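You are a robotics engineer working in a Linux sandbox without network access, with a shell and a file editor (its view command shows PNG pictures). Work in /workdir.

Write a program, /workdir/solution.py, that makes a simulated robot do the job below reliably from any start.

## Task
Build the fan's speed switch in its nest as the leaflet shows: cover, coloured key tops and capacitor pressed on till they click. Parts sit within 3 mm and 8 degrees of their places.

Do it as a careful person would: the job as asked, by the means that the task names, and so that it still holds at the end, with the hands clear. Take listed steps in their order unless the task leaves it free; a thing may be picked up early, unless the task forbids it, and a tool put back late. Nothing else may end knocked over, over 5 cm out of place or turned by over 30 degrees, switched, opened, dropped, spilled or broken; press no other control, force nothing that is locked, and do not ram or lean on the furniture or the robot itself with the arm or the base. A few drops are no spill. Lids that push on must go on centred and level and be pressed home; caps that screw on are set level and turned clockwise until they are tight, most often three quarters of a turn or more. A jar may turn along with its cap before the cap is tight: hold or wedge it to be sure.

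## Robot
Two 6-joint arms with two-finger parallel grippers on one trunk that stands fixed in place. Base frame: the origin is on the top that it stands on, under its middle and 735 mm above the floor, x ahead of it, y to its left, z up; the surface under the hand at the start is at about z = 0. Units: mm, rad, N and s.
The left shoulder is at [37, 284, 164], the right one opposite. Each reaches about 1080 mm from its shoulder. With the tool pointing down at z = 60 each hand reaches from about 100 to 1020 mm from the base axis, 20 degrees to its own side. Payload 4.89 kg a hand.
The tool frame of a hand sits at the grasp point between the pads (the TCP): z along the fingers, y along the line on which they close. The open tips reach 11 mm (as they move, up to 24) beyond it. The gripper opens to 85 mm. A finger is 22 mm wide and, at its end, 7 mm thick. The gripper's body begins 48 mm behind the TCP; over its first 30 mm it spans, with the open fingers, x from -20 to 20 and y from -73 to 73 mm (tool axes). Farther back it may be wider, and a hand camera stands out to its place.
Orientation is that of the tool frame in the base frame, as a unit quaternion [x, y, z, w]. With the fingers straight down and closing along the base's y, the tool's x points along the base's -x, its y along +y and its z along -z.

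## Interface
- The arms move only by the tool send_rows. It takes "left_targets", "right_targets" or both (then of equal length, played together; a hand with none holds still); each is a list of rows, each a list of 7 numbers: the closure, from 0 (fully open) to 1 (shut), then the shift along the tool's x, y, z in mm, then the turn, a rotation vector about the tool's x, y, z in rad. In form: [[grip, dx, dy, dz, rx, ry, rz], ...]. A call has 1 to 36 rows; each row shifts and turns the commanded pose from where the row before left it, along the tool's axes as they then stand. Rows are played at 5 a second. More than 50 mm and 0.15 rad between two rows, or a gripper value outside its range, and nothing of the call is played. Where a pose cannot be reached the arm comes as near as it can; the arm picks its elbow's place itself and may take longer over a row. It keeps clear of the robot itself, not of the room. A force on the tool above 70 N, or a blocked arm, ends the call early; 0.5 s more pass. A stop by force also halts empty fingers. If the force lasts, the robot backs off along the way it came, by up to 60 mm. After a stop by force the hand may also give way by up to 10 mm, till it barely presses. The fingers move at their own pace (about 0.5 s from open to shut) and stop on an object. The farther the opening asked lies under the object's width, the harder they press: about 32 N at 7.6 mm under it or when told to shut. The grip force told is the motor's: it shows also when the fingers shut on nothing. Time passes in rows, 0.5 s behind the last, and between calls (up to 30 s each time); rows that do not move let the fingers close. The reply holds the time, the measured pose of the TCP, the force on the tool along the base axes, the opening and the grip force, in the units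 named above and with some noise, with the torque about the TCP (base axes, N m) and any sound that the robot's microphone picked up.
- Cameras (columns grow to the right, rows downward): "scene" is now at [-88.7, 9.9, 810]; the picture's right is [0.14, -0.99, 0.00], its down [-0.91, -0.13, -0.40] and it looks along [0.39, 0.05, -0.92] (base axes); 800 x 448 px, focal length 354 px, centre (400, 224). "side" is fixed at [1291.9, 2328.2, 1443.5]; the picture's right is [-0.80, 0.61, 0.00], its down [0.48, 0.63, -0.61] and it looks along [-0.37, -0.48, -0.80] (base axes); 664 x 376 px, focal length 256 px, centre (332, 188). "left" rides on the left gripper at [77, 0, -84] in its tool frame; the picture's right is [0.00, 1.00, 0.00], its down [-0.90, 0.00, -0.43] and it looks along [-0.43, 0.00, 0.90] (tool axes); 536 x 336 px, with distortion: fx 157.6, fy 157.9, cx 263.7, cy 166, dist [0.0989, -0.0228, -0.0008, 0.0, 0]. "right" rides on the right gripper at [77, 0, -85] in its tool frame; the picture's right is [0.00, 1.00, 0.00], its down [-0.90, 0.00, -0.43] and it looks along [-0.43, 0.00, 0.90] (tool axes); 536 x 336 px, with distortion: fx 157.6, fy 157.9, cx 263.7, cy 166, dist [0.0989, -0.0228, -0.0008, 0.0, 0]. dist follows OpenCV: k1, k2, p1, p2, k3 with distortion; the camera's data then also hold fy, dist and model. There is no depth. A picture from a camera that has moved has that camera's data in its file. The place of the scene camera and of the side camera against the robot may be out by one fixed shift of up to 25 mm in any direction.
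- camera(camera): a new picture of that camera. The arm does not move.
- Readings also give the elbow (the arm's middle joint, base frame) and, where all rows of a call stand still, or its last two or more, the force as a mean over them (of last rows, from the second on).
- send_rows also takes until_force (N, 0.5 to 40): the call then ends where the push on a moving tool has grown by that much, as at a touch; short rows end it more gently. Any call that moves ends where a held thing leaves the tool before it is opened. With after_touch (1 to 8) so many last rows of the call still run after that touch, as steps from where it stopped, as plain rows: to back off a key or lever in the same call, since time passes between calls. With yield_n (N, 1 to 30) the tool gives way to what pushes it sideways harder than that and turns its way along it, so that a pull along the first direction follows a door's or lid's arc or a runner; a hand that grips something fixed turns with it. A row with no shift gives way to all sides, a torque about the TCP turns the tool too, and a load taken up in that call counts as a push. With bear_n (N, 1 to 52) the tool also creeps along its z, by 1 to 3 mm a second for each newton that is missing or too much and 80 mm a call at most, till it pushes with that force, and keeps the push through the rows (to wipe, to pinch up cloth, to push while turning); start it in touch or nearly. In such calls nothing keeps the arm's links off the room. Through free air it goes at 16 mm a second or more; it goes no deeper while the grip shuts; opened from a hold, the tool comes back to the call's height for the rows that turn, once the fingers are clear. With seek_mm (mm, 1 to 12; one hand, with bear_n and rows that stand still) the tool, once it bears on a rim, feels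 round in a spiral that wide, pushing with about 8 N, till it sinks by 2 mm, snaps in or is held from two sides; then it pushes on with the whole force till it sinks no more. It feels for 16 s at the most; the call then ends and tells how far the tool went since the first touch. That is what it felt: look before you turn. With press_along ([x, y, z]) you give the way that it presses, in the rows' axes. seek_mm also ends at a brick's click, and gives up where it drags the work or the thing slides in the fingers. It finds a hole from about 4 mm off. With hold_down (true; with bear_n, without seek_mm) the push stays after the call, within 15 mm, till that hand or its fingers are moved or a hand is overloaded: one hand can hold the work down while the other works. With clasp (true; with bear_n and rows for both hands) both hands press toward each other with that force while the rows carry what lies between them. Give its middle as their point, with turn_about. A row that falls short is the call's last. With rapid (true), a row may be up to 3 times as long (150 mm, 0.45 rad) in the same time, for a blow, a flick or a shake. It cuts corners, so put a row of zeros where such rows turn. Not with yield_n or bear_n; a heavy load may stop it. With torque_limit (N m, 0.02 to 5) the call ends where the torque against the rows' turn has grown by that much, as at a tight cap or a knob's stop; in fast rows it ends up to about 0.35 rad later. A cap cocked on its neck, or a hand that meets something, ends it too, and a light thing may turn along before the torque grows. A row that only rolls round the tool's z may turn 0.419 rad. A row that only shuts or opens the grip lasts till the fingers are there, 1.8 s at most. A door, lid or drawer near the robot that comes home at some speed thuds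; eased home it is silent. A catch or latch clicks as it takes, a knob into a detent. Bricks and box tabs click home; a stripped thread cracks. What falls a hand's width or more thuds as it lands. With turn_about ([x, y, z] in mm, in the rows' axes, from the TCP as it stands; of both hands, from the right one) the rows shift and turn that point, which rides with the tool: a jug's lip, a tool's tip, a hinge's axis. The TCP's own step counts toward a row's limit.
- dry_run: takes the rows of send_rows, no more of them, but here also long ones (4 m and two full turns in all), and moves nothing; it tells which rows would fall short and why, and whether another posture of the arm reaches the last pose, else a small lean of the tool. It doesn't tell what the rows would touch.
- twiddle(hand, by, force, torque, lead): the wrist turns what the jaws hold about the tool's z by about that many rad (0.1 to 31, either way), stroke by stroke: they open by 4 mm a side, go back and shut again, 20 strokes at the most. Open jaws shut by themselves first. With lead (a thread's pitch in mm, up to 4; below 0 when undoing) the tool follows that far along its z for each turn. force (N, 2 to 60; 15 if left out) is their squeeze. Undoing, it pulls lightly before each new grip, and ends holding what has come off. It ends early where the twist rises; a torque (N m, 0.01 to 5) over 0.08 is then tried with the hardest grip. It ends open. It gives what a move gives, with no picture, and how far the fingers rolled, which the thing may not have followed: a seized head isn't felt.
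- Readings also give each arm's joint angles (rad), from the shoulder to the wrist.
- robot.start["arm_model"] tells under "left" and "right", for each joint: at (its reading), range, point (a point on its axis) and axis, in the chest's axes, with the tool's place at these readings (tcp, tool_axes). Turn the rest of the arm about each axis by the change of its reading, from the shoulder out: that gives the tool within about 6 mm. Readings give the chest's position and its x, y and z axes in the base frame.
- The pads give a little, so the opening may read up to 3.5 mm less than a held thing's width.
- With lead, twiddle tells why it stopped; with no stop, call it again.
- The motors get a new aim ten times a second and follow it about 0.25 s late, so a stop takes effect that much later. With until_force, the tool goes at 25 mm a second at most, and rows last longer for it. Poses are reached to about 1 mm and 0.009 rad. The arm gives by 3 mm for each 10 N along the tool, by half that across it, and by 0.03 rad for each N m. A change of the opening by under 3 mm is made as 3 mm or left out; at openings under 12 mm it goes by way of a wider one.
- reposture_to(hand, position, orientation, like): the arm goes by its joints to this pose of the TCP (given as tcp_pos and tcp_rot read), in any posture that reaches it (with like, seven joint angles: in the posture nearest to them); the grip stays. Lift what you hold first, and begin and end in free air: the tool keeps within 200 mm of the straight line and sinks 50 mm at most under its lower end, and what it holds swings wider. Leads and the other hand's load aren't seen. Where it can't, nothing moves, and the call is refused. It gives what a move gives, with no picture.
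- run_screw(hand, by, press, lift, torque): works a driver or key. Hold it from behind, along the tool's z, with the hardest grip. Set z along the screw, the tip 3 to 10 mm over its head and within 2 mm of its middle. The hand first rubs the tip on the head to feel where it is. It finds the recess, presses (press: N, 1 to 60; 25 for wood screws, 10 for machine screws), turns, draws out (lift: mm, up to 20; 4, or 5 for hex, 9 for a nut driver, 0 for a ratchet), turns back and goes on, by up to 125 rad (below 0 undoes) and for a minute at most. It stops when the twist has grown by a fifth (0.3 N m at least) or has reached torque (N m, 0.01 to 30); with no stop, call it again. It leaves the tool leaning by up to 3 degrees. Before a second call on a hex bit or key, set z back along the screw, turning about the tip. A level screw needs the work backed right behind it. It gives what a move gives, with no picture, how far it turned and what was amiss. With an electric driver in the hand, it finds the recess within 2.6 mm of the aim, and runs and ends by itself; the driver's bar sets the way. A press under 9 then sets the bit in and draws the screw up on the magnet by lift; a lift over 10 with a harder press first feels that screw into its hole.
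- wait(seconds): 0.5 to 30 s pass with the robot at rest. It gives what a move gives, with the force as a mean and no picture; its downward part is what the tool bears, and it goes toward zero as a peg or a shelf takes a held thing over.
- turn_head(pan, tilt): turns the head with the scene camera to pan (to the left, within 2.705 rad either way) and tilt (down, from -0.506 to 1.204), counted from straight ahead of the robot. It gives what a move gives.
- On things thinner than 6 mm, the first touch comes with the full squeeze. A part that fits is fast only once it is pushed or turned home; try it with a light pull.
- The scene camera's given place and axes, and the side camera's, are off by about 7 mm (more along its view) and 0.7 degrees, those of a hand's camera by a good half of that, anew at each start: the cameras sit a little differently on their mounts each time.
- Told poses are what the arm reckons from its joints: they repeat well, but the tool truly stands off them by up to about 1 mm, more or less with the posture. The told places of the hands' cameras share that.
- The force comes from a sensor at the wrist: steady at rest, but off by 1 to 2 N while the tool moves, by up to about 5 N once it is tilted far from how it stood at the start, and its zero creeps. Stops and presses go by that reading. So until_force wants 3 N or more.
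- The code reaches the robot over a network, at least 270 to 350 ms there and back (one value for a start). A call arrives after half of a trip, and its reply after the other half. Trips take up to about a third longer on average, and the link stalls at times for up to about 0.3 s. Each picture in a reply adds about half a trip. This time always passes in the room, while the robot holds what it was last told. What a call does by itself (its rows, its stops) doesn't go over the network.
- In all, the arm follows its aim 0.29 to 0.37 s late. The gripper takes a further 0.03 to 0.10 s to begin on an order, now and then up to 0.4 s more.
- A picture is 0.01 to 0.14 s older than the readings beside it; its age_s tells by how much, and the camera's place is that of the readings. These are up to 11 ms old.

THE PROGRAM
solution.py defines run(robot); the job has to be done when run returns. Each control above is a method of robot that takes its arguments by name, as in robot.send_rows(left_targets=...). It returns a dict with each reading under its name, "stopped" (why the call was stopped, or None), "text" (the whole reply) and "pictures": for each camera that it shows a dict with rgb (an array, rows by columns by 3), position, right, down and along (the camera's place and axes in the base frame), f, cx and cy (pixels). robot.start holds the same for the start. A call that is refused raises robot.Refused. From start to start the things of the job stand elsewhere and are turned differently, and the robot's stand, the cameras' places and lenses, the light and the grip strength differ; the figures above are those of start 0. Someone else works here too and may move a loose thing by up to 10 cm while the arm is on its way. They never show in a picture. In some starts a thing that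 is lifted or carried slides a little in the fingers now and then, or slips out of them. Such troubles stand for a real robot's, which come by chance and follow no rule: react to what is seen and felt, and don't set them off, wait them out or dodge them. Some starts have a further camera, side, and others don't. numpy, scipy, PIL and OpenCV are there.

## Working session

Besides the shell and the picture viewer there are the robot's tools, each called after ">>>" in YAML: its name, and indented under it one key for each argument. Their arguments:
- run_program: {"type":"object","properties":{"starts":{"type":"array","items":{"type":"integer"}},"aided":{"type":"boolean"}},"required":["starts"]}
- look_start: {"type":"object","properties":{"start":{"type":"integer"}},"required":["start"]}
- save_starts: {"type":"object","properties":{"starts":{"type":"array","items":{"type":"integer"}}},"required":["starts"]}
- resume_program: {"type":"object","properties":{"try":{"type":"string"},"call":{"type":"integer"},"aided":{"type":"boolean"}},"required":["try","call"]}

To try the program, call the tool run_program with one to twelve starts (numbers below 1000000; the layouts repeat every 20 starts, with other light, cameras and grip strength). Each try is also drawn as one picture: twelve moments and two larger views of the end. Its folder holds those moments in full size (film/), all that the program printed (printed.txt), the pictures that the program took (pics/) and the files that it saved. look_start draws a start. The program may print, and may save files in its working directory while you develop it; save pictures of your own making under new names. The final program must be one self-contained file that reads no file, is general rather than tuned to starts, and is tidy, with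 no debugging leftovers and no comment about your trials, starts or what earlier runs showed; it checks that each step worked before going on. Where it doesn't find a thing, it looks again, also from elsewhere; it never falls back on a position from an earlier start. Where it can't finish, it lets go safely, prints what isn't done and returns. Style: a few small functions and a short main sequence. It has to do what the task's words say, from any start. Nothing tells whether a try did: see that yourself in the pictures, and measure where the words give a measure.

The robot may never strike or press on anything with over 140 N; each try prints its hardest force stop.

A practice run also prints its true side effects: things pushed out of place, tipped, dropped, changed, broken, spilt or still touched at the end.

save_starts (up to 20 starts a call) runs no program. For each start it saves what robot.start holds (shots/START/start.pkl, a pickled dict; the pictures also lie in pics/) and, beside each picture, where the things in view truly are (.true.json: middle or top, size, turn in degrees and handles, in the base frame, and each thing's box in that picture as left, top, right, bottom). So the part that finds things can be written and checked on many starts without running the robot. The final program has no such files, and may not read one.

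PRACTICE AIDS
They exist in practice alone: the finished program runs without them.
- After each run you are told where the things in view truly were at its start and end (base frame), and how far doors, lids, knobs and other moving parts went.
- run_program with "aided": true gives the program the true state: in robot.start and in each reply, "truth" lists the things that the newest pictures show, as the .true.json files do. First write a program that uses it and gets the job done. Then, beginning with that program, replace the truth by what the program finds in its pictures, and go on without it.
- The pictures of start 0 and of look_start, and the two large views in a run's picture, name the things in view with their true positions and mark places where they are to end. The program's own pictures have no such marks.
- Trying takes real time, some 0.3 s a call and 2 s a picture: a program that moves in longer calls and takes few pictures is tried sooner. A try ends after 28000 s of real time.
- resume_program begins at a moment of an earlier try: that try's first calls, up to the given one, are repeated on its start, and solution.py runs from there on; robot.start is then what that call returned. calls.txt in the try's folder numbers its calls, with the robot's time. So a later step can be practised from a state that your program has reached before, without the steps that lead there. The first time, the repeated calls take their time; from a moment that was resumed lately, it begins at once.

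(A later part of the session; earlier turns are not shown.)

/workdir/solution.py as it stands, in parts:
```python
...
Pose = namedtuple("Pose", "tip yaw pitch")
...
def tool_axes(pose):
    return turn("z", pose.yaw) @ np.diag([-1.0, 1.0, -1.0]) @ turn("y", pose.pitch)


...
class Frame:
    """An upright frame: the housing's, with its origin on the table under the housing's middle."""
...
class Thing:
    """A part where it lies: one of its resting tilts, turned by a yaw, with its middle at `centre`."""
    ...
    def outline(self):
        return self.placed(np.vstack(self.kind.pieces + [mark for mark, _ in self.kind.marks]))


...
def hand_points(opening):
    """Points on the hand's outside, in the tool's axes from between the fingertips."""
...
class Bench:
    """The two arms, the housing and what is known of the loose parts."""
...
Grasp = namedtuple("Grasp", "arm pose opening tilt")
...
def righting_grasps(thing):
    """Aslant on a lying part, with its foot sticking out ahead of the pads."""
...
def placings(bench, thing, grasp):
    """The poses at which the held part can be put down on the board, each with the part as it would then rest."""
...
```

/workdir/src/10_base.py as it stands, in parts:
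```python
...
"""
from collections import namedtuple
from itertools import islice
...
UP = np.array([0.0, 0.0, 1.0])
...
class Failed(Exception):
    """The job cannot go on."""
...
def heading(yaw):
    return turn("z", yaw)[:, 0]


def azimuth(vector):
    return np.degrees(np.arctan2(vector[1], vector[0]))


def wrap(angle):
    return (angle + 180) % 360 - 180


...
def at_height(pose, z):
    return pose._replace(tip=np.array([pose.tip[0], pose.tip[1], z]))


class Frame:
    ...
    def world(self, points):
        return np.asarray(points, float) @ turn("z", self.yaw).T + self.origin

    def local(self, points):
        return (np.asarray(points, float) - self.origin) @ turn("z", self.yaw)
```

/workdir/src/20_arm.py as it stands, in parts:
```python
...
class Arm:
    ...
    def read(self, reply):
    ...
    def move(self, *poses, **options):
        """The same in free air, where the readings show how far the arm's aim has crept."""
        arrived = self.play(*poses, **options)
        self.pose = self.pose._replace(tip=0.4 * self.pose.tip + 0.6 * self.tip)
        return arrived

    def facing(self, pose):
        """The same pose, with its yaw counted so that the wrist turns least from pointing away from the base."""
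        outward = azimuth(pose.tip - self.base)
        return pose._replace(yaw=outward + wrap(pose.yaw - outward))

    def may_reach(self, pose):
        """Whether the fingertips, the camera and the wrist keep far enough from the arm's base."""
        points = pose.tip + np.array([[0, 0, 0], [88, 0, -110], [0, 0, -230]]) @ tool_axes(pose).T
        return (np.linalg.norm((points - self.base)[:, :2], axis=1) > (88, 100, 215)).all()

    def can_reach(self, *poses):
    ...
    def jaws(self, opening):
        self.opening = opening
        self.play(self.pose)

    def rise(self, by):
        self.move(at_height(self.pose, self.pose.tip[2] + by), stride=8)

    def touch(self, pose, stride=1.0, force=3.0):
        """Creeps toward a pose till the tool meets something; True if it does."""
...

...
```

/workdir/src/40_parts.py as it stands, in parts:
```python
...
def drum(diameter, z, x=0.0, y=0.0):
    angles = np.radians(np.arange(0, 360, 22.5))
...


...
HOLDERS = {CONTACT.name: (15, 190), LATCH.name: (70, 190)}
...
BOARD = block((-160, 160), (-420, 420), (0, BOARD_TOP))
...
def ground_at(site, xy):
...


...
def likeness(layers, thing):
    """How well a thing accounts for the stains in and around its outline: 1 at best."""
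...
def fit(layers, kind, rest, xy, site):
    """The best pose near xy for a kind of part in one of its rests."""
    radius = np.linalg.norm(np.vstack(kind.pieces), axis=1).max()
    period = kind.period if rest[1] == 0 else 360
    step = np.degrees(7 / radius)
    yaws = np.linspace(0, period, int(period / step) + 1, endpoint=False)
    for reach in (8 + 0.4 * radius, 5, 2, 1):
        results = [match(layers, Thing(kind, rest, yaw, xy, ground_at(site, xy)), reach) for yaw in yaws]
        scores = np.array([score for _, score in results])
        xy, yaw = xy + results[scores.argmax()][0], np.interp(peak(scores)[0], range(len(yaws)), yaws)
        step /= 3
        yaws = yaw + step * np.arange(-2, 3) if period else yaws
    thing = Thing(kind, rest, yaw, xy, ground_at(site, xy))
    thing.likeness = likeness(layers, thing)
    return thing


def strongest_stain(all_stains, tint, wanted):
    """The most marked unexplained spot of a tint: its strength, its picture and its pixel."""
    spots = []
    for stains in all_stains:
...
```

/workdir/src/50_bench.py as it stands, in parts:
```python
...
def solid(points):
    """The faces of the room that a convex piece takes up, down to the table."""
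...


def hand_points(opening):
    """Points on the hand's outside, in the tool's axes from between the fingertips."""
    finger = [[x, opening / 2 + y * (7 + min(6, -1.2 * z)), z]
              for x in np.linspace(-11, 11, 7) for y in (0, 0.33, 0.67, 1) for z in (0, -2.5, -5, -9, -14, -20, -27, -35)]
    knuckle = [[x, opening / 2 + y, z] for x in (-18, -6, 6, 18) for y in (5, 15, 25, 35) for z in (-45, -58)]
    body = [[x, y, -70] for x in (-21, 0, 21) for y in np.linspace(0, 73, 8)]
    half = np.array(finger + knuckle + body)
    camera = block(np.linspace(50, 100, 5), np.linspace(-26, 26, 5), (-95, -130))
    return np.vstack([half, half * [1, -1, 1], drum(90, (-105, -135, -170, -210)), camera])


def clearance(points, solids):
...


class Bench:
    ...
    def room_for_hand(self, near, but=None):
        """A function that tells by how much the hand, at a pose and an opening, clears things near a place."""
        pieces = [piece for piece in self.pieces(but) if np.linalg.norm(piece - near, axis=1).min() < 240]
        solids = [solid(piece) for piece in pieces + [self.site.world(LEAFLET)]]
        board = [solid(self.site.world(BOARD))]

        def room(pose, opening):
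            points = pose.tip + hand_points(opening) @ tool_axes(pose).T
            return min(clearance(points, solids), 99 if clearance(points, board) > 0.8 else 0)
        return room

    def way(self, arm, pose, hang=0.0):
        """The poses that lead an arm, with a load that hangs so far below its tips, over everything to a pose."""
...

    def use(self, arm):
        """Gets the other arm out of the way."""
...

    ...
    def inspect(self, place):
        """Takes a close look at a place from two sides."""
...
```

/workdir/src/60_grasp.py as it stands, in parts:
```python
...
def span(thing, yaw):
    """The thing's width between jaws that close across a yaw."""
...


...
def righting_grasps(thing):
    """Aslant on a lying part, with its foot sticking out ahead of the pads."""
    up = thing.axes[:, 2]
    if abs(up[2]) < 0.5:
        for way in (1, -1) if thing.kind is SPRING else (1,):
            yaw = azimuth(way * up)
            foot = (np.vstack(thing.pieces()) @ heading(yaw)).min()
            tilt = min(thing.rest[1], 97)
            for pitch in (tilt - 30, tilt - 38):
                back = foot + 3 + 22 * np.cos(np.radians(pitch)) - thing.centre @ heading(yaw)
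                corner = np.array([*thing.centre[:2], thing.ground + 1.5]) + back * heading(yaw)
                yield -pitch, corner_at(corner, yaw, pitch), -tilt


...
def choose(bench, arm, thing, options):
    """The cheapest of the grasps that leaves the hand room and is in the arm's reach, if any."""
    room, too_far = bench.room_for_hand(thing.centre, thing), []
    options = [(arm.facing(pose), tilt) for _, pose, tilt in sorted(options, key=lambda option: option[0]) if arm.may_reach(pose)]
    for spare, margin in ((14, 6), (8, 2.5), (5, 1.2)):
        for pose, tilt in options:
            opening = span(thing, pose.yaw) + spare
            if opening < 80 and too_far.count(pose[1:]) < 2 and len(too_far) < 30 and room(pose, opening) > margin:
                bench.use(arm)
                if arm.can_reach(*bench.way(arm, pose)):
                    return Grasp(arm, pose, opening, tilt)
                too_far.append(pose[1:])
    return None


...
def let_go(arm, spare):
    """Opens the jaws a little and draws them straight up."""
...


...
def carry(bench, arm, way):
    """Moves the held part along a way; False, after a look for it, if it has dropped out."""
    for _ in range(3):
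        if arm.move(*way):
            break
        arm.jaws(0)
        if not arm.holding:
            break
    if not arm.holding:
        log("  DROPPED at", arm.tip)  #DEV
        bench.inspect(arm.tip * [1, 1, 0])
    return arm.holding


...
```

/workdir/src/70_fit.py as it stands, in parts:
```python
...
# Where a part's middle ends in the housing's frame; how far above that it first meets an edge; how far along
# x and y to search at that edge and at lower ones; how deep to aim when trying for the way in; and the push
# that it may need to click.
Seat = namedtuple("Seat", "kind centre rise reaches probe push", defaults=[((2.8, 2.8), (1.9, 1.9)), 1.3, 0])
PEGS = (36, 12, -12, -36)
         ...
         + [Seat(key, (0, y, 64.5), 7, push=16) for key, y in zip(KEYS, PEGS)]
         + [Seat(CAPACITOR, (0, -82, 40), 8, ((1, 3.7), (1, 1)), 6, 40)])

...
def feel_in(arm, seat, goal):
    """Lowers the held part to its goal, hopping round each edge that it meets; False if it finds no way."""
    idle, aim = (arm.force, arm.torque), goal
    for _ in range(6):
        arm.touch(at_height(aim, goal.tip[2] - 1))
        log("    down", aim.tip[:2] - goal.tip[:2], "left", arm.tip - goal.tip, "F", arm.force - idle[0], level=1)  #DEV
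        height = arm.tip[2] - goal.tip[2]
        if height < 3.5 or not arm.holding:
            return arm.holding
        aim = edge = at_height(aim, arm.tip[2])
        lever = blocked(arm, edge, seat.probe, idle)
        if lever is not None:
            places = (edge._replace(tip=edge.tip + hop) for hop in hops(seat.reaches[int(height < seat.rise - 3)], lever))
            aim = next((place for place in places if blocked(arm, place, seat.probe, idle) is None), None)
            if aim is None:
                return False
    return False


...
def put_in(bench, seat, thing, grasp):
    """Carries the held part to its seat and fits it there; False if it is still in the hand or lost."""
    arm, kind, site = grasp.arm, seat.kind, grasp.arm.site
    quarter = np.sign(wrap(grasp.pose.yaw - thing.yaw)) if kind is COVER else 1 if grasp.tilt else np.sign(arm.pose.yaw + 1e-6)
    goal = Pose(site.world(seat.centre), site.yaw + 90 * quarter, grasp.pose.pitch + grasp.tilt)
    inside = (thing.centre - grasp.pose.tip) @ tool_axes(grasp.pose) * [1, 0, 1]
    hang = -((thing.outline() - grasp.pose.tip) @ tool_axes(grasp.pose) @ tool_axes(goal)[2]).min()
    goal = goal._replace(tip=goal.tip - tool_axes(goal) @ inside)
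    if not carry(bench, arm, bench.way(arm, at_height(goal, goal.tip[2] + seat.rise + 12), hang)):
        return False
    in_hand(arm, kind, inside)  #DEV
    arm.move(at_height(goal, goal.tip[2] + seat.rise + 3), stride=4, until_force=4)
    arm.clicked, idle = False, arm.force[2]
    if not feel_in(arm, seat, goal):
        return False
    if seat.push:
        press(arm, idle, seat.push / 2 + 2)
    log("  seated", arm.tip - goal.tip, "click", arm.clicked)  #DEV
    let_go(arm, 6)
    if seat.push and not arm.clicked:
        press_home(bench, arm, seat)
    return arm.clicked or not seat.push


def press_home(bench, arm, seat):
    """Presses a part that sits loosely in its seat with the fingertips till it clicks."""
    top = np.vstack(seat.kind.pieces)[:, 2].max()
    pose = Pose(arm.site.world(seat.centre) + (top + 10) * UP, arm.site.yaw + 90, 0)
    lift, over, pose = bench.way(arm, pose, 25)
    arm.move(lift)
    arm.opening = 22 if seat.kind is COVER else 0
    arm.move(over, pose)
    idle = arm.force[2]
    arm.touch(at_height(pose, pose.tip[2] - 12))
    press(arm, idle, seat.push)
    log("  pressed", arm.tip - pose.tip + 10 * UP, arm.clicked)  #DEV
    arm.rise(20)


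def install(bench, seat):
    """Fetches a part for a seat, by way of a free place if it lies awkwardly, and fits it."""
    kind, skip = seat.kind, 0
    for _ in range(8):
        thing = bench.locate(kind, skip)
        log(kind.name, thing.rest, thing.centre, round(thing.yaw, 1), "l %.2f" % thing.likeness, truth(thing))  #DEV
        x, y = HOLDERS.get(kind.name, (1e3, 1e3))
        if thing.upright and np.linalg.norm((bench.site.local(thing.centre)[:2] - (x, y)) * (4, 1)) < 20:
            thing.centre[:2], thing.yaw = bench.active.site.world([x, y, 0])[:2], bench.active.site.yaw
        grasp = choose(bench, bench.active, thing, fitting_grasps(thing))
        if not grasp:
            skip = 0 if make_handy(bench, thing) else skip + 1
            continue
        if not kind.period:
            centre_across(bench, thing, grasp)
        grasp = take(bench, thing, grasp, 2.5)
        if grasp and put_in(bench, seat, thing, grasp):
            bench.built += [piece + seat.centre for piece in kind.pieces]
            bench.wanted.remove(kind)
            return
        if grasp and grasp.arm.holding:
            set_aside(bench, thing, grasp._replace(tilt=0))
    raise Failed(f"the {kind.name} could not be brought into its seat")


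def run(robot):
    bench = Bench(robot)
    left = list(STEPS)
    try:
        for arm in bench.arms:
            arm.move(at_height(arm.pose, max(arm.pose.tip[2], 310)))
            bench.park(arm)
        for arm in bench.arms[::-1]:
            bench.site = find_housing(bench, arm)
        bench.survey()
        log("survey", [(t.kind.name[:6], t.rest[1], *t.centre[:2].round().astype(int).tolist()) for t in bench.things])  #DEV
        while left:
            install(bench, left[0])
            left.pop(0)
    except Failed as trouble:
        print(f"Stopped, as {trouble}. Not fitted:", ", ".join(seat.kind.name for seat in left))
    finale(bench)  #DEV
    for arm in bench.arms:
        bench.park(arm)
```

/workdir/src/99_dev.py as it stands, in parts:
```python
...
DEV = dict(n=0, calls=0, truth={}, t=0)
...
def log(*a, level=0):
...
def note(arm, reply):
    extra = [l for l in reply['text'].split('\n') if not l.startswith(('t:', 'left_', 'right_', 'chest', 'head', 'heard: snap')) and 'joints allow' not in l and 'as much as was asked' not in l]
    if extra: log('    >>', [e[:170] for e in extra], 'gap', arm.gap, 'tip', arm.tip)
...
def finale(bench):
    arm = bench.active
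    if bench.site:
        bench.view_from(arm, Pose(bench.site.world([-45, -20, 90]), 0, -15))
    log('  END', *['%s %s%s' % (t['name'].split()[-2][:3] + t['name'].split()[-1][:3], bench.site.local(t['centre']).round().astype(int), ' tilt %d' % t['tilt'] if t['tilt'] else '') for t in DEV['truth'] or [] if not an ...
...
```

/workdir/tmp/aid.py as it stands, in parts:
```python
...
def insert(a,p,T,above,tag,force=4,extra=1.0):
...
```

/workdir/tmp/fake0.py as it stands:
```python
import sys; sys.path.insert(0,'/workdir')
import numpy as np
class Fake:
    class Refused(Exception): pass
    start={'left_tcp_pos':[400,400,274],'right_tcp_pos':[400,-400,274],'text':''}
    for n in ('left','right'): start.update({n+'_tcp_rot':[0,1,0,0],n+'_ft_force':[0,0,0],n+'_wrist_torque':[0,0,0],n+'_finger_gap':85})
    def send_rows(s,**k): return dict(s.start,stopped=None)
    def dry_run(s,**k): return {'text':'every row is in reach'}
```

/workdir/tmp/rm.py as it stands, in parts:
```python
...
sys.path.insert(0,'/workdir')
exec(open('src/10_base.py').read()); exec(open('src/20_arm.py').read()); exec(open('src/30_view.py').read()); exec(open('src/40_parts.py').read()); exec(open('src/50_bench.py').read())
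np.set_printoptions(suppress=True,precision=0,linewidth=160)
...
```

```bash
cd /workdir; cat > tmp/t4.py <<'E'
import sys; sys.path.insert(0,'/workdir/tmp')
from fake0 import *
import solution as S
b=S.Bench(Fake()); b.site=S.Frame([360,-50,-0.3],0); arm=b.active=b.arms[1]
th=S.Thing(S.PLUNGER,('y',102),89.6,[259.5,-60.9],11.7)
print(th.centre, th.axes[:,2])
for c,pose,tilt in S.righting_grasps(th):
    print(pose,tilt)
for tip in ([259.5,-71.8,23.],[259.5,-71.8,22.5],[259.5,-71,23.]):
  g=S.Grasp(arm,S.Pose(np.array(tip),90,67),20,-97)
  P=list(S.placings(b,th,g)); print(len(P),P[:1])
  held = (th.outline() - g.pose.tip) @ S.tool_axes(g.pose); ax=S.tool_axes(S.Pose(0,0,-30))
  low=(held@ax[2]).min(); print(low,(S.hand_points(20)@ax[2]).min())
E
python3 tmp/t4.py
```

```text
[259.5 -60.9  18.7] [ 0.   1.  -0.2]
Pose(tip=array([259.4, -71.8,  23.3]), yaw=np.float64(89.6), pitch=67) -97
Pose(tip=array([259.4, -70.5,  22.6]), yaw=np.float64(89.6), pitch=59) -97
0 []
-6.263860703730307 -5.499999999999999
274 [(Pose(tip=array([258.8, -52.2,  18. ]), yaw=np.float64(61.606980578617005), pitch=-30), <solution.Thing object at 0x7f3295402490>)]
-6.32479537543288 -5.499999999999999
302 [(Pose(tip=array([258.5, -52.7,  18.8]), yaw=np.float64(61.606980578617005), pitch=-30), <solution.Thing object at 0x7f3292b06e50>)]
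-7.057897625043361 -5.499999999999999
```

```bash
cd /workdir; python3 - <<'E'
def sub(p,a,b):
    p='src/'+p; s=open(p).read(); assert s.count(a)==1,(p,a,s.count(a)); open(p,'w').write(s.replace(a,b))
sub('20_arm.py','''        """Whether the fingertips, the camera and the wrist keep far enough from the arm's base."""
        points = pose.tip + np.array([[0, 0, 0], [88, 0, -110], [0, 0, -230]]) @ tool_axes(pose).T
        return (np.linalg.norm((points - self.base)[:, :2], axis=1) > (88, 100, 215)).all()
''','''        """Whether fingertips, camera and wrist keep off the arm's base, and the forearm off the table."""
        points = pose.tip + np.array([[0, 0, 0], [88, 0, -110], [0, 0, -266]]) @ tool_axes(pose).T
        back = points[2] - pose.tip
        droop = np.arctan2(-back @ heading(azimuth(points[2] - self.base)), back[2])
        return ((np.linalg.norm((points - self.base)[:, :2], axis=1) > (88, 100, 225)).all()
                and (droop < 0.2 or points[2, 2] - 100 * np.sin(droop) > 125))
''')
sub('40_parts.py','''    thing = Thing(kind, rest, yaw, xy, ground_at(site, xy))
    thing.likeness = likeness(layers, thing)
    return thing
''','''    thing = Thing(kind, rest, yaw, xy, ground_at(site, xy))
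    score, holder = likeness(layers, thing), HOLDERS.get(kind.name)
    if holder and thing.upright and np.linalg.norm((site.local(thing.centre)[:2] - holder) * (5, 1)) < 20:
        thing, score = Thing(kind, rest, site.yaw, site.world([*holder, 0]), thing.ground), score + 0.15
        likeness(layers, thing)  #DEV
    thing.likeness = score
    return thing
''')
sub('70_fit.py','''        x, y = HOLDERS.get(kind.name, (1e3, 1e3))
        if thing.upright and np.linalg.norm((bench.site.local(thing.centre)[:2] - (x, y)) * (4, 1)) < 20:
            thing.centre[:2], thing.yaw = bench.active.site.world([x, y, 0])[:2], bench.active.site.yaw
''','')
sub('50_bench.py','''        board = [solid(self.site.world(BOARD))]

        def room(pose, opening):
            points = pose.tip + hand_points(opening) @ tool_axes(pose).T
            return min(clearance(points, solids), 99 if clearance(points, board) > 0.8 else 0)
        return room
''','''        return lambda pose, opening: clearance(hand_points(pose, opening), solids)
''')
sub('50_bench.py','''def hand_points(opening):
    """Points on the hand's outside, in the tool's axes from between the fingertips."""''','''def hand_points(pose, opening):
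    """Points on the hand's outside."""''')
sub('50_bench.py','''    return np.vstack([half, half * [1, -1, 1], drum(90, (-105, -135, -170, -210)), camera])
''','''    return pose.tip + np.vstack([half, half * [1, -1, 1], drum(90, (-105, -135, -170, -210)), camera]) @ tool_axes(pose).T
''')
sub('60_grasp.py','''    room, too_far = bench.room_for_hand(thing.centre, thing), []
    options = [(arm.facing(pose), tilt) for _, pose, tilt in sorted(options, key=lambda option: option[0]) if arm.may_reach(pose)]
    for spare, margin in ((14, 6), (8, 2.5), (5, 1.2)):
        for pose, tilt in options:
            opening = span(thing, pose.yaw) + spare
            if opening < 80 and too_far.count(pose[1:]) < 2 and len(too_far) < 30 and room(pose, opening) > margin:
                bench.use(arm)
                if arm.can_reach(*bench.way(arm, pose)):
                    return Grasp(arm, pose, opening, tilt)
                too_far.append(pose[1:])
    return None
''','''    room, board = bench.room_for_hand(thing.centre, thing), [solid(bench.site.world(BOARD))]
    outward, too_far = azimuth(thing.centre - arm.base), defaultdict(list)
    options = sorted(options, key=lambda option: option[0] + abs(wrap(option[1].yaw - outward)) * option[1].pitch / 600)
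    options = [(arm.facing(pose), tilt) for _, pose, tilt in options if arm.may_reach(pose)]
    for spare, margin in ((14, 6), (8, 2.5), (5, 1.2)):
        for pose, tilt in options:
            opening, yaws = span(thing, pose.yaw) + spare, too_far[pose.pitch]
            if opening > 80 or yaws.count(pose.yaw) >= 2 or len(yaws) >= (10 if pose.pitch else 3):
                continue
            if room(pose, opening) > margin and clearance(hand_points(pose, opening), board) > 0.8:
                bench.use(arm)
                if arm.can_reach(*bench.way(arm, pose)):
                    return Grasp(arm, pose, opening, tilt)
                yaws.append(pose.yaw)
    return None
''')
sub('10_base.py','from collections import namedtuple','from collections import defaultdict, namedtuple')
sub('60_grasp.py','back = foot + 3 + 22','back = foot + 4 + 22')
sub('60_grasp.py','''    for _ in range(3):
        if arm.move(*way):
            break
        arm.jaws(0)
        if not arm.holding:
            break
    if not arm.holding:
        log("  DROPPED at", arm.tip)  #DEV
        bench.inspect(arm.tip * [1, 1, 0])
    return arm.holding
''','''    for _ in range(3):
        if arm.move(*way) and arm.holding:
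            return True
        arm.jaws(0)
        if not arm.holding:
            log("  DROPPED at", arm.tip)  #DEV
            bench.inspect(arm.tip * [1, 1, 0])
            return False
    raise Failed(f"the {arm.name} arm is blocked")
''')
sub('70_fit.py','''# x and y to search at that edge and at lower ones; how deep to aim when trying for the way in; and the push
# that it may need to click.
Seat = namedtuple("Seat", "kind centre rise reaches probe push", defaults=[((2.8, 2.8), (1.9, 1.9)), 1.3, 0])''',
'''# x and y to search at that edge and at lower ones; how deep to aim when trying for the way in; the push
# that it may need to click; and from how far above its end the way in is tight.
Seat = namedtuple("Seat", "kind centre rise reaches probe push tight", defaults=[((2.8, 2.8), (1.9, 1.9)), 1.3, 0, 3.5])''')
sub('70_fit.py','((1, 3.7), (1, 1)), 6, 40)]','((1, 3.7), (1, 1)), 6, 40, 7.5)]')
sub('70_fit.py','''    for _ in range(6):
        arm.touch(at_height(aim, goal.tip[2] - 1))''','''    for edges_passed in range(6):
        arm.touch(at_height(aim, goal.tip[2] - 1))''')
sub('70_fit.py','if height < 3.5 or not arm.holding:','if height < (seat.tight if edges_passed else 3.5) or not arm.holding:')
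sub('70_fit.py','''    if seat.push and not arm.clicked:
        press_home(bench, arm, seat)
    return arm.clicked or not seat.push
''','''    return not seat.push or arm.clicked or press_home(bench, arm, seat)
''')
sub('70_fit.py','''    """Presses a part that sits loosely in its seat with the fingertips till it clicks."""''','''    """Presses a part that sits loosely in its seat with the fingertips; whether it is then home."""''')
sub('70_fit.py','''    log("  pressed", arm.tip - pose.tip + 10 * UP, arm.clicked)  #DEV
    arm.rise(20)
''','''    log("  pressed", arm.tip - pose.tip + 10 * UP, arm.clicked)  #DEV
    proud = arm.tip[2] - pose.tip[2] + 10
    arm.rise(20)
    if not arm.clicked and 1 < proud < seat.rise:
        raise Failed(f"the {seat.kind.name} sticks short of its seat")
    return arm.clicked or abs(proud) <= 1
''')
sub('70_fit.py','''    finale(bench)  #DEV
    for arm in bench.arms:
''','''    finale(bench)  #DEV
    for arm in bench.arms:
        if arm.holding:
            arm.touch(at_height(arm.pose, 0), stride=4)
            let_go(arm, 10)
''')
sub('99_dev.py',"and 'as much as was asked' not in l]","and 'as much as was asked' not in l and 'hardest press' not in l]")
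sub('99_dev.py',"    if bench.site:\n","    if bench.site and not arm.holding:\n")
E
./build.sh; grep -h "hardest press" runs/021_start112/log.txt | head -2 | cut -c1-300; cat tmp/fake.py | head -60
```

```text
1095 solution.py
[529 843s]     >> ['the left forearm leant on something, up to 37 N', 'hardest press of base, trunk or arm so far: 37 N'] gap 36.1 tip [264.2 -52.5  23.4]
[530 851s]     >> ['hardest press of base, trunk or arm so far: 37 N'] gap 36.1 tip [ 341.5 -120.1  107.6]
import sys; sys.path.insert(0,'/workdir')
import numpy as np
class Fake:
    class Refused(Exception): pass
    start={'left_tcp_pos':[400,400,274],'right_tcp_pos':[400,-400,274],'text':''}
    for n in ('left','right'): start.update({n+'_tcp_rot':[0,1,0,0],n+'_ft_force':[0,0,0],n+'_wrist_torque':[0,0,0],n+'_finger_gap':85})
    def send_rows(s,**k): return dict(s.start,stopped=None)
    def dry_run(s,**k): return {'text':'every row is in reach'}
import solution
solution.run(Fake())
```

>>> run_program:
  starts: [122,124,130,135,126,134,123,105,108,111,113,117]
  aided: true

```text
start 122: the program ran to its end; ended at 765 s after 896 calls; force stops 0; side effects: none; picture: runs/022_start122/film.png
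truly, at the start (base frame, mm): latch bar middle [380.0, 190.0, 19.0], turned -90.0 degrees; contact strip middle [325.0, 190.0, 19.0], turned -90.0 degrees; key plunger middle [204.0, -249.0, 29.0], turned 4.0 degrees; key plunger middle [249.0, -243.0, 29.0], turned -168.0 degrees; key plunger middle [129.0, -165.0, 17.0], turned 94.0 degrees; red key top middle [451.0, -22.0, 19.0], turned -164.0 degrees; white key top middle [373.0, -100.0, 19.0], turned -52.0 degrees; yellow key top middle [294.0, -268.0, 19.0], turned 113.0 degrees; green key top middle [306.0, -390.0, 19.0], turned 63.0 degrees; switch cover middle [346.0, -255.0, 25.0], turned -91.0 degrees; run capacitor middle [408.0, 320.0, 20.0], turned -127.0 degrees; speed switch leaflet middle [582.0, 0.0, 133.0], turned -90.0 degrees; speed switch board middle [310.0, 0.0, 11.0], turned -90.0 degrees; switch housing middle [310.0, -20.0, 29.0], turned -90.0 degrees
truly, at the end (base frame, mm): latch bar middle [324.0, 0.0, 24.0], turned -90.0 degrees; contact strip middle [295.0, 0.0, 24.0], turned -90.0 degrees; key spring middle [134.0, 332.0, 5.0], turned -27.0 degrees; key plunger middle [204.0, -249.0, 29.0], turned 4.0 degrees; key spring middle [310.0, -12.0, 29.0], turned 177.0 degrees; key plunger middle [249.0, -243.0, 29.0], turned -168.0 degrees; key spring middle [310.0, 12.0, 29.0], turned 12.0 degrees; key plunger middle [129.0, -165.0, 17.0], turned 94.0 degrees; key spring middle [310.0, 36.0, 29.0], turned 134.0 degrees; red key top middle [451.0, -22.0, 19.0], turned -164.0 degrees; white key top middle [373.0, -100.0, 19.0], turned -52.0 degrees; yellow key top middle [294.0, -268.0, 19.0], turned 113.0 degrees; green key top middle [306.0, -390.0, 19.0], turned 63.0 degrees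; switch cover middle [346.0, -255.0, 25.0], turned -91.0 degrees; run capacitor middle [408.0, 320.0, 20.0], turned -128.0 degrees
Stopped, as the spring could not be brought into its seat. Not fitted: spring, plunger, plunger, plunger, plunger, cover, red key top, white key top, yellow key top, green key top, capacitor
real 1948 s

start 124: the program ran to its end; ended at 984 s after 601 calls; force stops 0; side effects: none; picture: runs/022_start124/film.png
truly, at the start (base frame, mm): latch bar middle [430.0, 190.0, 19.0], turned -90.0 degrees; contact strip middle [375.0, 190.0, 19.0], turned -90.0 degrees; key plunger middle [297.0, -231.0, 29.0], turned 97.0 degrees; key plunger middle [308.0, -284.0, 29.0], turned -154.0 degrees; key plunger middle [233.0, -193.0, 29.0], turned -65.0 degrees; key plunger middle [164.0, -347.0, 7.0], turned -94.0 degrees; red key top middle [387.0, -198.0, 19.0], turned 34.0 degrees; white key top middle [488.0, -89.0, 19.0], turned 74.0 degrees; yellow key top middle [352.0, -238.0, 19.0], turned -176.0 degrees; green key top middle [375.0, -350.0, 19.0], turned -54.0 degrees; switch cover middle [473.0, -254.0, 25.0], turned -178.0 degrees; run capacitor middle [348.0, 408.0, 20.0], turned 92.0 degrees; speed switch leaflet middle [632.0, 0.0, 133.0], turned -90.0 degrees; speed switch board middle [360.0, 0.0, 11.0], turned -90.0 degrees; switch housing middle [360.0, -20.0, 29.0], turned -90.0 degrees
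truly, at the end (base frame, mm): key plunger middle [361.0, 12.0, 48.0], turned -153.0 degrees; key plunger middle [360.0, 36.0, 48.0], turned -65.0 degrees; key plunger middle [361.0, -36.0, 48.0], turned 155.0 degrees; red key top middle [360.0, 36.0, 64.0], turned 34.0 degrees; white key top middle [361.0, 12.0, 64.0], turned 75.0 degrees; yellow key top middle [360.0, -12.0, 64.0], turned -176.0 degrees; green key top middle [361.0, -36.0, 64.0], turned -54.0 degrees; switch cover middle [361.0, -1.0, 35.0], turned -90.0 degrees; run capacitor middle [361.0, -82.0, 37.0], turned -90.0 degrees
real 2212 s

start 130: the program ran to its end; ended at 982 s after 631 calls; force stops 0; side effects: none; picture: runs/022_start130/film.png
truly, at the start (base frame, mm): latch bar middle [430.0, 240.0, 19.0], turned -90.0 degrees; contact strip middle [375.0, 240.0, 19.0], turned -90.0 degrees; key plunger middle [170.0, -178.0, 7.0], turned 57.0 degrees; key plunger middle [218.0, -295.0, 29.0], turned 53.0 degrees; red key top middle [457.0, -44.0, 19.0], turned -146.0 degrees; white key top middle [385.0, -102.0, 19.0], turned 76.0 degrees; yellow key top middle [364.0, -254.0, 19.0], turned -61.0 degrees; green key top middle [370.0, -317.0, 19.0], turned -126.0 degrees; switch cover middle [450.0, -183.0, 25.0], turned 76.0 degrees; run capacitor middle [334.0, 350.0, 20.0], turned 151.0 degrees; speed switch leaflet middle [632.0, 50.0, 133.0], turned -90.0 degrees; switch housing middle [360.0, 30.0, 29.0], turned -90.0 degrees; speed switch board middle [360.0, 50.0, 11.0], turned -90.0 degrees
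truly, at the end (base frame, mm): key plunger middle [360.0, 61.0, 48.0], turned 128.0 degrees; key plunger middle [360.0, 85.0, 48.0], turned -2.0 degrees; key plunger middle [360.0, 14.0, 48.0], turned 90.0 degrees; red key top middle [360.0, 85.0, 64.0], turned -149.0 degrees; white key top middle [360.0, 61.0, 64.0], turned 76.0 degrees; yellow key top middle [360.0, 38.0, 64.0], turned -61.0 degrees; green key top middle [360.0, 14.0, 64.0], turned -125.0 degrees; switch cover middle [360.0, 49.0, 35.0], turned -90.0 degrees; run capacitor middle [360.0, -32.0, 37.0], turned -90.0 degrees; speed switch board middle [360.0, 50.0, 11.0], turned -90.0 degrees
real 2219 s

start 135: the program ran to its end; ended at 1011 s after 654 calls; force stops 0; side effects: none; picture: runs/022_start135/film.png
truly, at the start (base frame, mm): latch bar middle [430.0, 140.0, 19.0], turned -90.0 degrees; contact strip middle [375.0, 140.0, 19.0], turned -90.0 degrees; red key top middle [473.0, -179.0, 19.0], turned -77.0 degrees; white key top middle [428.0, -260.0, 19.0], turned 140.0 degrees; yellow key top middle [425.0, -302.0, 19.0], turned -165.0 degrees; switch cover middle [369.0, -442.0, 25.0], turned -151.0 degrees; run capacitor middle [381.0, 377.0, 17.0], turned 90.0 degrees; speed switch leaflet middle [632.0, -50.0, 133.0], turned -90.0 degrees; speed switch board middle [360.0, -50.0, 11.0], turned -90.0 degrees; switch housing middle [360.0, -70.0, 29.0], turned -90.0 degrees
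truly, at the end (base frame, mm): key plunger middle [360.0, -14.0, 48.0], turned -77.0 degrees; key plunger middle [360.0, -62.0, 48.0], turned -51.0 degrees; key plunger middle [360.0, -38.0, 48.0], turned -93.0 degrees; key plunger middle [360.0, -86.0, 48.0], turned 10.0 degrees; red key top middle [360.0, -14.0, 64.0], turned -78.0 degrees; white key top middle [360.0, -38.0, 64.0], turned 140.0 degrees; yellow key top middle [360.0, -62.0, 64.0], turned -135.0 degrees; green key top middle [360.0, -86.0, 64.0], turned -127.0 degrees; switch cover middle [360.0, -50.0, 35.0], turned -90.0 degrees; run capacitor middle [360.0, -132.0, 36.0], turned -90.0 degrees; switch housing middle [360.0, -70.0, 29.0], turned -90.0 degrees; speed switch board middle [360.0, -50.0, 11.0], turned -90.0 degrees
real 2249 s

start 126: the program ran to its end; ended at 1063 s after 700 calls; force stops 0; side effects: none; picture: runs/022_start126/film.png
truly, at the start (base frame, mm): latch bar middle [380.0, 140.0, 19.0], turned -90.0 degrees; contact strip middle [325.0, 140.0, 19.0], turned -90.0 degrees; key plunger middle [232.0, -368.0, 29.0], turned 125.0 degrees; key spring middle [200.0, 309.0, 24.0], turned 60.0 degrees; key plunger middle [136.0, -297.0, 17.0], turned 75.0 degrees; key plunger middle [141.0, -191.0, 17.0], turned -167.0 degrees; key spring middle [140.0, 174.0, 12.0], turned -44.0 degrees; key plunger middle [171.0, -376.0, 29.0], turned -173.0 degrees; red key top middle [396.0, -175.0, 19.0], turned 159.0 degrees; white key top middle [417.0, -6.0, 19.0], turned 142.0 degrees; yellow key top middle [327.0, -424.0, 19.0], turned -91.0 degrees; green key top middle [291.0, -436.0, 19.0], turned -49.0 degrees; switch cover middle [385.0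, -340.0, 25.0], turned 110.0 degrees; run capacitor middle [400.0, 241.0, 20.0], turned -27.0 degrees; speed switch leaflet middle [582.0, -50.0, 133.0], turned -90.0 degrees; switch housing middle [310.0, -70.0, 29.0], turned -90.0 degrees
truly, at the end (base frame, mm): key plunger middle [310.0, -39.0, 48.0], turned 81.0 degrees; key plunger middle [311.0, -15.0, 48.0], turned -167.0 degrees; key plunger middle [310.0, -86.0, 48.0], turned -165.0 degrees; red key top middle [311.0, -15.0, 64.0], turned 160.0 degrees; white key top middle [310.0, -39.0, 64.0], turned 142.0 degrees; yellow key top middle [310.0, -62.0, 64.0], turned -62.0 degrees; green key top middle [310.0, -86.0, 64.0], turned -2.0 degrees; switch cover middle [311.0, -51.0, 35.0], turned -90.0 degrees; run capacitor middle [311.0, -133.0, 37.0], turned -90.0 degrees; switch housing middle [311.0, -71.0, 29.0], turned -90.0 degrees; speed switch leaflet middle [582.0, -50.0, 133.0], turned -90.0 degrees
real 2487 s

start 134: the program ran to its end; ended at 984 s after 564 calls; force stops 0; side effects: none; picture: runs/022_start134/film.png
truly, at the start (base frame, mm): latch bar middle [430.0, 240.0, 19.0], turned -90.0 degrees; contact strip middle [375.0, 240.0, 19.0], turned -90.0 degrees; key plunger middle [249.0, -324.0, 29.0], turned -92.0 degrees; red key top middle [452.0, -49.0, 19.0], turned 59.0 degrees; white key top middle [451.0, -119.0, 19.0], turned -64.0 degrees; yellow key top middle [410.0, -319.0, 19.0], turned 52.0 degrees; green key top middle [373.0, -276.0, 19.0], turned -172.0 degrees; switch cover middle [466.0, -255.0, 25.0], turned -10.0 degrees; run capacitor middle [338.0, 301.0, 20.0], turned -163.0 degrees; speed switch leaflet middle [636.0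, 66.0, 133.0], turned -91.0 degrees; switch housing middle [360.0, 30.0, 29.0], turned -90.0 degrees; speed switch board middle [360.0, 50.0, 11.0], turned -90.0 degrees
truly, at the end (base frame, mm): key plunger middle [361.0, 85.0, 48.0], turned 39.0 degrees; key plunger middle [360.0, 61.0, 48.0], turned 75.0 degrees; key plunger middle [361.0, 13.0, 48.0], turned -54.0 degrees; red key top middle [361.0, 85.0, 64.0], turned 60.0 degrees; white key top middle [360.0, 61.0, 64.0], turned -63.0 degrees; yellow key top middle [360.0, 37.0, 64.0], turned 52.0 degrees; green key top middle [361.0, 13.0, 64.0], turned -174.0 degrees; switch cover middle [361.0, 49.0, 35.0], turned -90.0 degrees; run capacitor middle [361.0, -33.0, 36.0], turned -90.0 degrees; speed switch board middle [360.0, 50.0, 11.0], turned -90.0 degrees; speed switch leaflet middle [636.0, 66.0, 133.0], turned -91.0 degrees
real 2068 s

start 123: the program ran to its end; ended at 1221 s after 818 calls; force stops 0; side effects: none; picture: runs/022_start123/film.png
truly, at the start (base frame, mm): latch bar middle [380.0, 190.0, 19.0], turned -90.0 degrees; contact strip middle [325.0, 190.0, 19.0], turned -90.0 degrees; red key top middle [404.0, -51.0, 19.0], turned -139.0 degrees; white key top middle [451.0, -33.0, 19.0], turned -55.0 degrees; yellow key top middle [341.0, -377.0, 19.0], turned 134.0 degrees; green key top middle [316.0, -261.0, 19.0], turned 150.0 degrees; switch cover middle [385.0, -220.0, 25.0], turned -90.0 degrees; speed switch leaflet middle [582.0, 0.0, 133.0], turned -90.0 degrees; switch housing middle [310.0, -20.0, 29.0], turned -90.0 degrees
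truly, at the end (base frame, mm): key plunger middle [311.0, 35.0, 48.0], turned 12.0 degrees; key plunger middle [310.0, 11.0, 48.0], turned 173.0 degrees; key plunger middle [310.0, -37.0, 48.0], turned -116.0 degrees; red key top middle [311.0, 35.0, 64.0], turned -139.0 degrees; white key top middle [310.0, 11.0, 64.0], turned -56.0 degrees; yellow key top middle [310.0, -13.0, 64.0], turned 133.0 degrees; green key top middle [310.0, -37.0, 64.0], turned 148.0 degrees; switch cover middle [310.0, -2.0, 35.0], turned -90.0 degrees; run capacitor middle [310.0, -84.0, 36.0], turned -90.0 degrees
real 2707 s

start 105: the program ran to its end; ended at 1099 s after 707 calls; force stops 0; side effects: none; picture: runs/022_start105/film.png
truly, at the start (base frame, mm): latch bar middle [380.0, 190.0, 19.0], turned -90.0 degrees; contact strip middle [325.0, 190.0, 19.0], turned -90.0 degrees; key plunger middle [136.0, -235.0, 17.0], turned -42.0 degrees; key plunger middle [191.0, -232.0, 29.0], turned -132.0 degrees; key plunger middle [178.0, -142.0, 29.0], turned -70.0 degrees; key plunger middle [225.0, -338.0, 29.0], turned -74.0 degrees; red key top middle [462.0, 64.0, 19.0], turned 76.0 degrees; white key top middle [409.0, -146.0, 19.0], turned -107.0 degrees; yellow key top middle [296.0, -396.0, 19.0], turned -139.0 degrees; green key top middle [283.0, -324.0, 19.0], turned -104.0 degrees; switch cover middle [372.0, -274.0, 25.0], turned -56.0 degrees; run capacitor middle [298.0, 295.0, 20.0], turned -49.0 degrees; speed switch leaflet middle [584.0, 107.0, 133.0], turned -91.0 degrees; speed switch board middle [310.0, 0.0, 11.0], turned -90.0 degrees; switch housing middle [310.0, -20.0, 29.0], turned -90.0 degrees
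truly, at the end (base frame, mm): key plunger middle [311.0, 12.0, 48.0], turned -132.0 degrees; key plunger middle [310.0, 35.0, 48.0], turned -70.0 degrees; key plunger middle [310.0, -37.0, 48.0], turned -35.0 degrees; red key top middle [310.0, 35.0, 64.0], turned 166.0 degrees; white key top middle [311.0, 12.0, 64.0], turned -107.0 degrees; yellow key top middle [310.0, -13.0, 64.0], turned -103.0 degrees; green key top middle [310.0, -37.0, 64.0], turned -104.0 degrees; switch cover middle [310.0, -1.0, 35.0], turned -90.0 degrees; run capacitor middle [310.0, -83.0, 36.0], turned -90.0 degrees; speed switch leaflet middle [614.0, 96.0, 133.0], turned -87.0 degrees
real 2359 s

start 108: the program ran to its end; ended at 537 s after 350 calls; force stops 0; side effects: none; picture: runs/022_start108/film.png
truly, at the start (base frame, mm): latch bar middle [430.0, 190.0, 19.0], turned -90.0 degrees; contact strip middle [375.0, 190.0, 19.0], turned -90.0 degrees; key plunger middle [308.0, -184.0, 29.0], turned -90.0 degrees; red key top middle [411.0, -165.0, 19.0], turned -23.0 degrees; white key top middle [487.0, -11.0, 19.0], turned 137.0 degrees; yellow key top middle [361.0, -244.0, 19.0], turned -135.0 degrees; green key top middle [502.0, -242.0, 19.0], turned 140.0 degrees; switch cover middle [487.0, -301.0, 25.0], turned 7.0 degrees; run capacitor middle [515.0, 272.0, 20.0], turned 12.0 degrees; speed switch leaflet middle [632.0, 0.0, 133.0], turned -90.0 degrees; switch housing middle [360.0, -20.0, 29.0], turned -90.0 degrees; speed switch board middle [360.0, 0.0, 11.0], turned -90.0 degrees
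truly, at the end (base frame, mm): latch bar middle [375.0, 0.0, 24.0], turned -90.0 degrees; contact strip middle [346.0, 1.0, 24.0], turned -90.0 degrees; key plunger middle [308.0, -184.0, 29.0], turned -90.0 degrees; key spring middle [361.0, -12.0, 29.0], turned -131.0 degrees; key plunger middle [207.0, -140.0, 29.0], turned 179.0 degrees; key spring middle [361.0, 12.0, 29.0], turned 103.0 degrees; key plunger middle [240.0, -155.0, 29.0], turned 151.0 degrees; key spring middle [360.0, 36.0, 29.0], turned 2.0 degrees; key plunger middle [270.0, -377.0, 29.0], turned 71.0 degrees; red key top middle [411.0, -165.0, 19.0], turned -23.0 degrees; white key top middle [487.0, -11.0, 19.0], turned 137.0 degrees; yellow key top middle [361.0, -244.0, 19.0], turned -135.0 degrees; green key top middle [502.0, -242.0, 19.0], turned 140.0 degrees; switch cover middle [487.0, -301.0, 25.0], turned 7.0 degrees; run capacitor middle [515.0, 272.0, 20.0], turned 12.0 degrees
Stopped, as the spring could not be brought into its seat. Not fitted: spring, plunger, plunger, plunger, plunger, cover, red key top, white key top, yellow key top, green key top, capacitor
real 1561 s

start 111: the program ran to its end; ended at 976 s after 566 calls; force stops 0; side effects: none; picture: runs/022_start111/film.png
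truly, at the start (base frame, mm): latch bar middle [430.0, 190.0, 19.0], turned -90.0 degrees; contact strip middle [375.0, 190.0, 19.0], turned -90.0 degrees; key plunger middle [236.0, -163.0, 29.0], turned 29.0 degrees; key plunger middle [304.0, -369.0, 29.0], turned -64.0 degrees; key plunger middle [188.0, -213.0, 17.0], turned -169.0 degrees; key plunger middle [215.0, -298.0, 29.0], turned -28.0 degrees; red key top middle [464.0, -55.0, 19.0], turned -107.0 degrees; white key top middle [435.0, -175.0, 19.0], turned 128.0 degrees; yellow key top middle [483.0, -229.0, 19.0], turned -84.0 degrees; green key top middle [514.0, -280.0, 19.0], turned 120.0 degrees; switch cover middle [393.0, -365.0, 25.0], turned 155.0 degrees; run capacitor middle [326.0, 336.0, 20.0], turned -150.0 degrees; speed switch leaflet middle [632.0, 0.0, 133.0], turned -90.0 degrees; switch housing middle [360.0, -20.0, 29.0], turned -90.0 degrees; speed switch board middle [360.0, 0.0, 11.0], turned -90.0 degrees
truly, at the end (base frame, mm): key plunger middle [360.0, 35.0, 48.0], turned 30.0 degrees; key plunger middle [360.0, -36.0, 48.0], turned -34.0 degrees; key plunger middle [360.0, 12.0, 48.0], turned -169.0 degrees; red key top middle [360.0, 35.0, 64.0], turned -106.0 degrees; white key top middle [360.0, 12.0, 64.0], turned 129.0 degrees; yellow key top middle [360.0, -12.0, 64.0], turned -83.0 degrees; green key top middle [360.0, -36.0, 64.0], turned 120.0 degrees; switch cover middle [360.0, -1.0, 35.0], turned -90.0 degrees; run capacitor middle [361.0, -83.0, 36.0], turned -90.0 degrees
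real 2096 s

start 113: the program ran to its end; ended at 1021 s after 595 calls; force stops 0; side effects: none; picture: runs/022_start113/film.png
truly, at the start (base frame, mm): latch bar middle [430.0, 240.0, 19.0], turned -90.0 degrees; contact strip middle [375.0, 240.0, 19.0], turned -90.0 degrees; key plunger middle [232.0, -116.0, 29.0], turned 30.0 degrees; key plunger middle [299.0, -300.0, 29.0], turned -38.0 degrees; key plunger middle [252.0, -192.0, 29.0], turned -45.0 degrees; key plunger middle [222.0, -313.0, 29.0], turned 9.0 degrees; red key top middle [464.0, 39.0, 19.0], turned 173.0 degrees; white key top middle [458.0, 116.0, 19.0], turned 103.0 degrees; yellow key top middle [509.0, -196.0, 19.0], turned 67.0 degrees; green key top middle [474.0, -265.0, 19.0], turned 57.0 degrees; switch cover middle [410.0, -260.0, 25.0], turned -93.0 degrees; run capacitor middle [448.0, 361.0, 20.0], turned 180.0 degrees; speed switch leaflet middle [632.0, 50.0, 133.0], turned -90.0 degrees
truly, at the end (base frame, mm): key plunger middle [361.0, 85.0, 48.0], turned 30.0 degrees; key plunger middle [361.0, 61.0, 48.0], turned -46.0 degrees; key plunger middle [360.0, 14.0, 48.0], turned 47.0 degrees; red key top middle [361.0, 85.0, 64.0], turned 172.0 degrees; white key top middle [361.0, 61.0, 64.0], turned 103.0 degrees; yellow key top middle [361.0, 37.0, 64.0], turned 112.0 degrees; green key top middle [360.0, 14.0, 64.0], turned 56.0 degrees; switch cover middle [360.0, 49.0, 35.0], turned -90.0 degrees; run capacitor middle [360.0, -33.0, 37.0], turned -90.0 degrees; speed switch board middle [360.0, 50.0, 11.0], turned -90.0 degrees
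real 2390 s

start 117: the program ran to its end; ended at 933 s after 578 calls; force stops 0; side effects: none; picture: runs/022_start117/film.png
truly, at the start (base frame, mm): latch bar middle [430.0, 240.0, 19.0], turned -90.0 degrees; contact strip middle [375.0, 240.0, 19.0], turned -90.0 degrees; key plunger middle [216.0, -75.0, 29.0], turned 28.0 degrees; key plunger middle [231.0, -177.0, 29.0], turned -25.0 degrees; key plunger middle [294.0, -317.0, 29.0], turned 109.0 degrees; key plunger middle [228.0, -286.0, 29.0], turned 57.0 degrees; red key top middle [489.0, -68.0, 19.0], turned 53.0 degrees; white key top middle [467.0, 9.0, 19.0], turned 95.0 degrees; yellow key top middle [438.0, -285.0, 19.0], turned 76.0 degrees; green key top middle [331.0, -340.0, 19.0], turned 177.0 degrees; switch cover middle [461.0, -192.0, 25.0], turned -176.0 degrees; run capacitor middle [317.0, 343.0, 20.0], turned 70.0 degrees; speed switch leaflet middle [632.0, 50.0, 133.0], turned -90.0 degrees; switch housing middle [360.0, 30.0, 29.0], turned -90.0 degrees; speed switch board middle [360.0, 50.0, 11.0], turned -90.0 degrees
truly, at the end (base frame, mm): key plunger middle [361.0, 86.0, 48.0], turned 29.0 degrees; key plunger middle [361.0, 63.0, 48.0], turned -24.0 degrees; key plunger middle [360.0, 14.0, 48.0], turned 109.0 degrees; red key top middle [361.0, 86.0, 64.0], turned 53.0 degrees; white key top middle [361.0, 63.0, 64.0], turned 95.0 degrees; yellow key top middle [360.0, 39.0, 64.0], turned 75.0 degrees; green key top middle [360.0, 14.0, 64.0], turned 177.0 degrees; switch cover middle [360.0, 50.0, 35.0], turned -90.0 degrees; run capacitor middle [360.0, -32.0, 36.0], turned -90.0 degrees; speed switch board middle [360.0, 50.0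, 11.0], turned -90.0 degrees
real 2276 s
```

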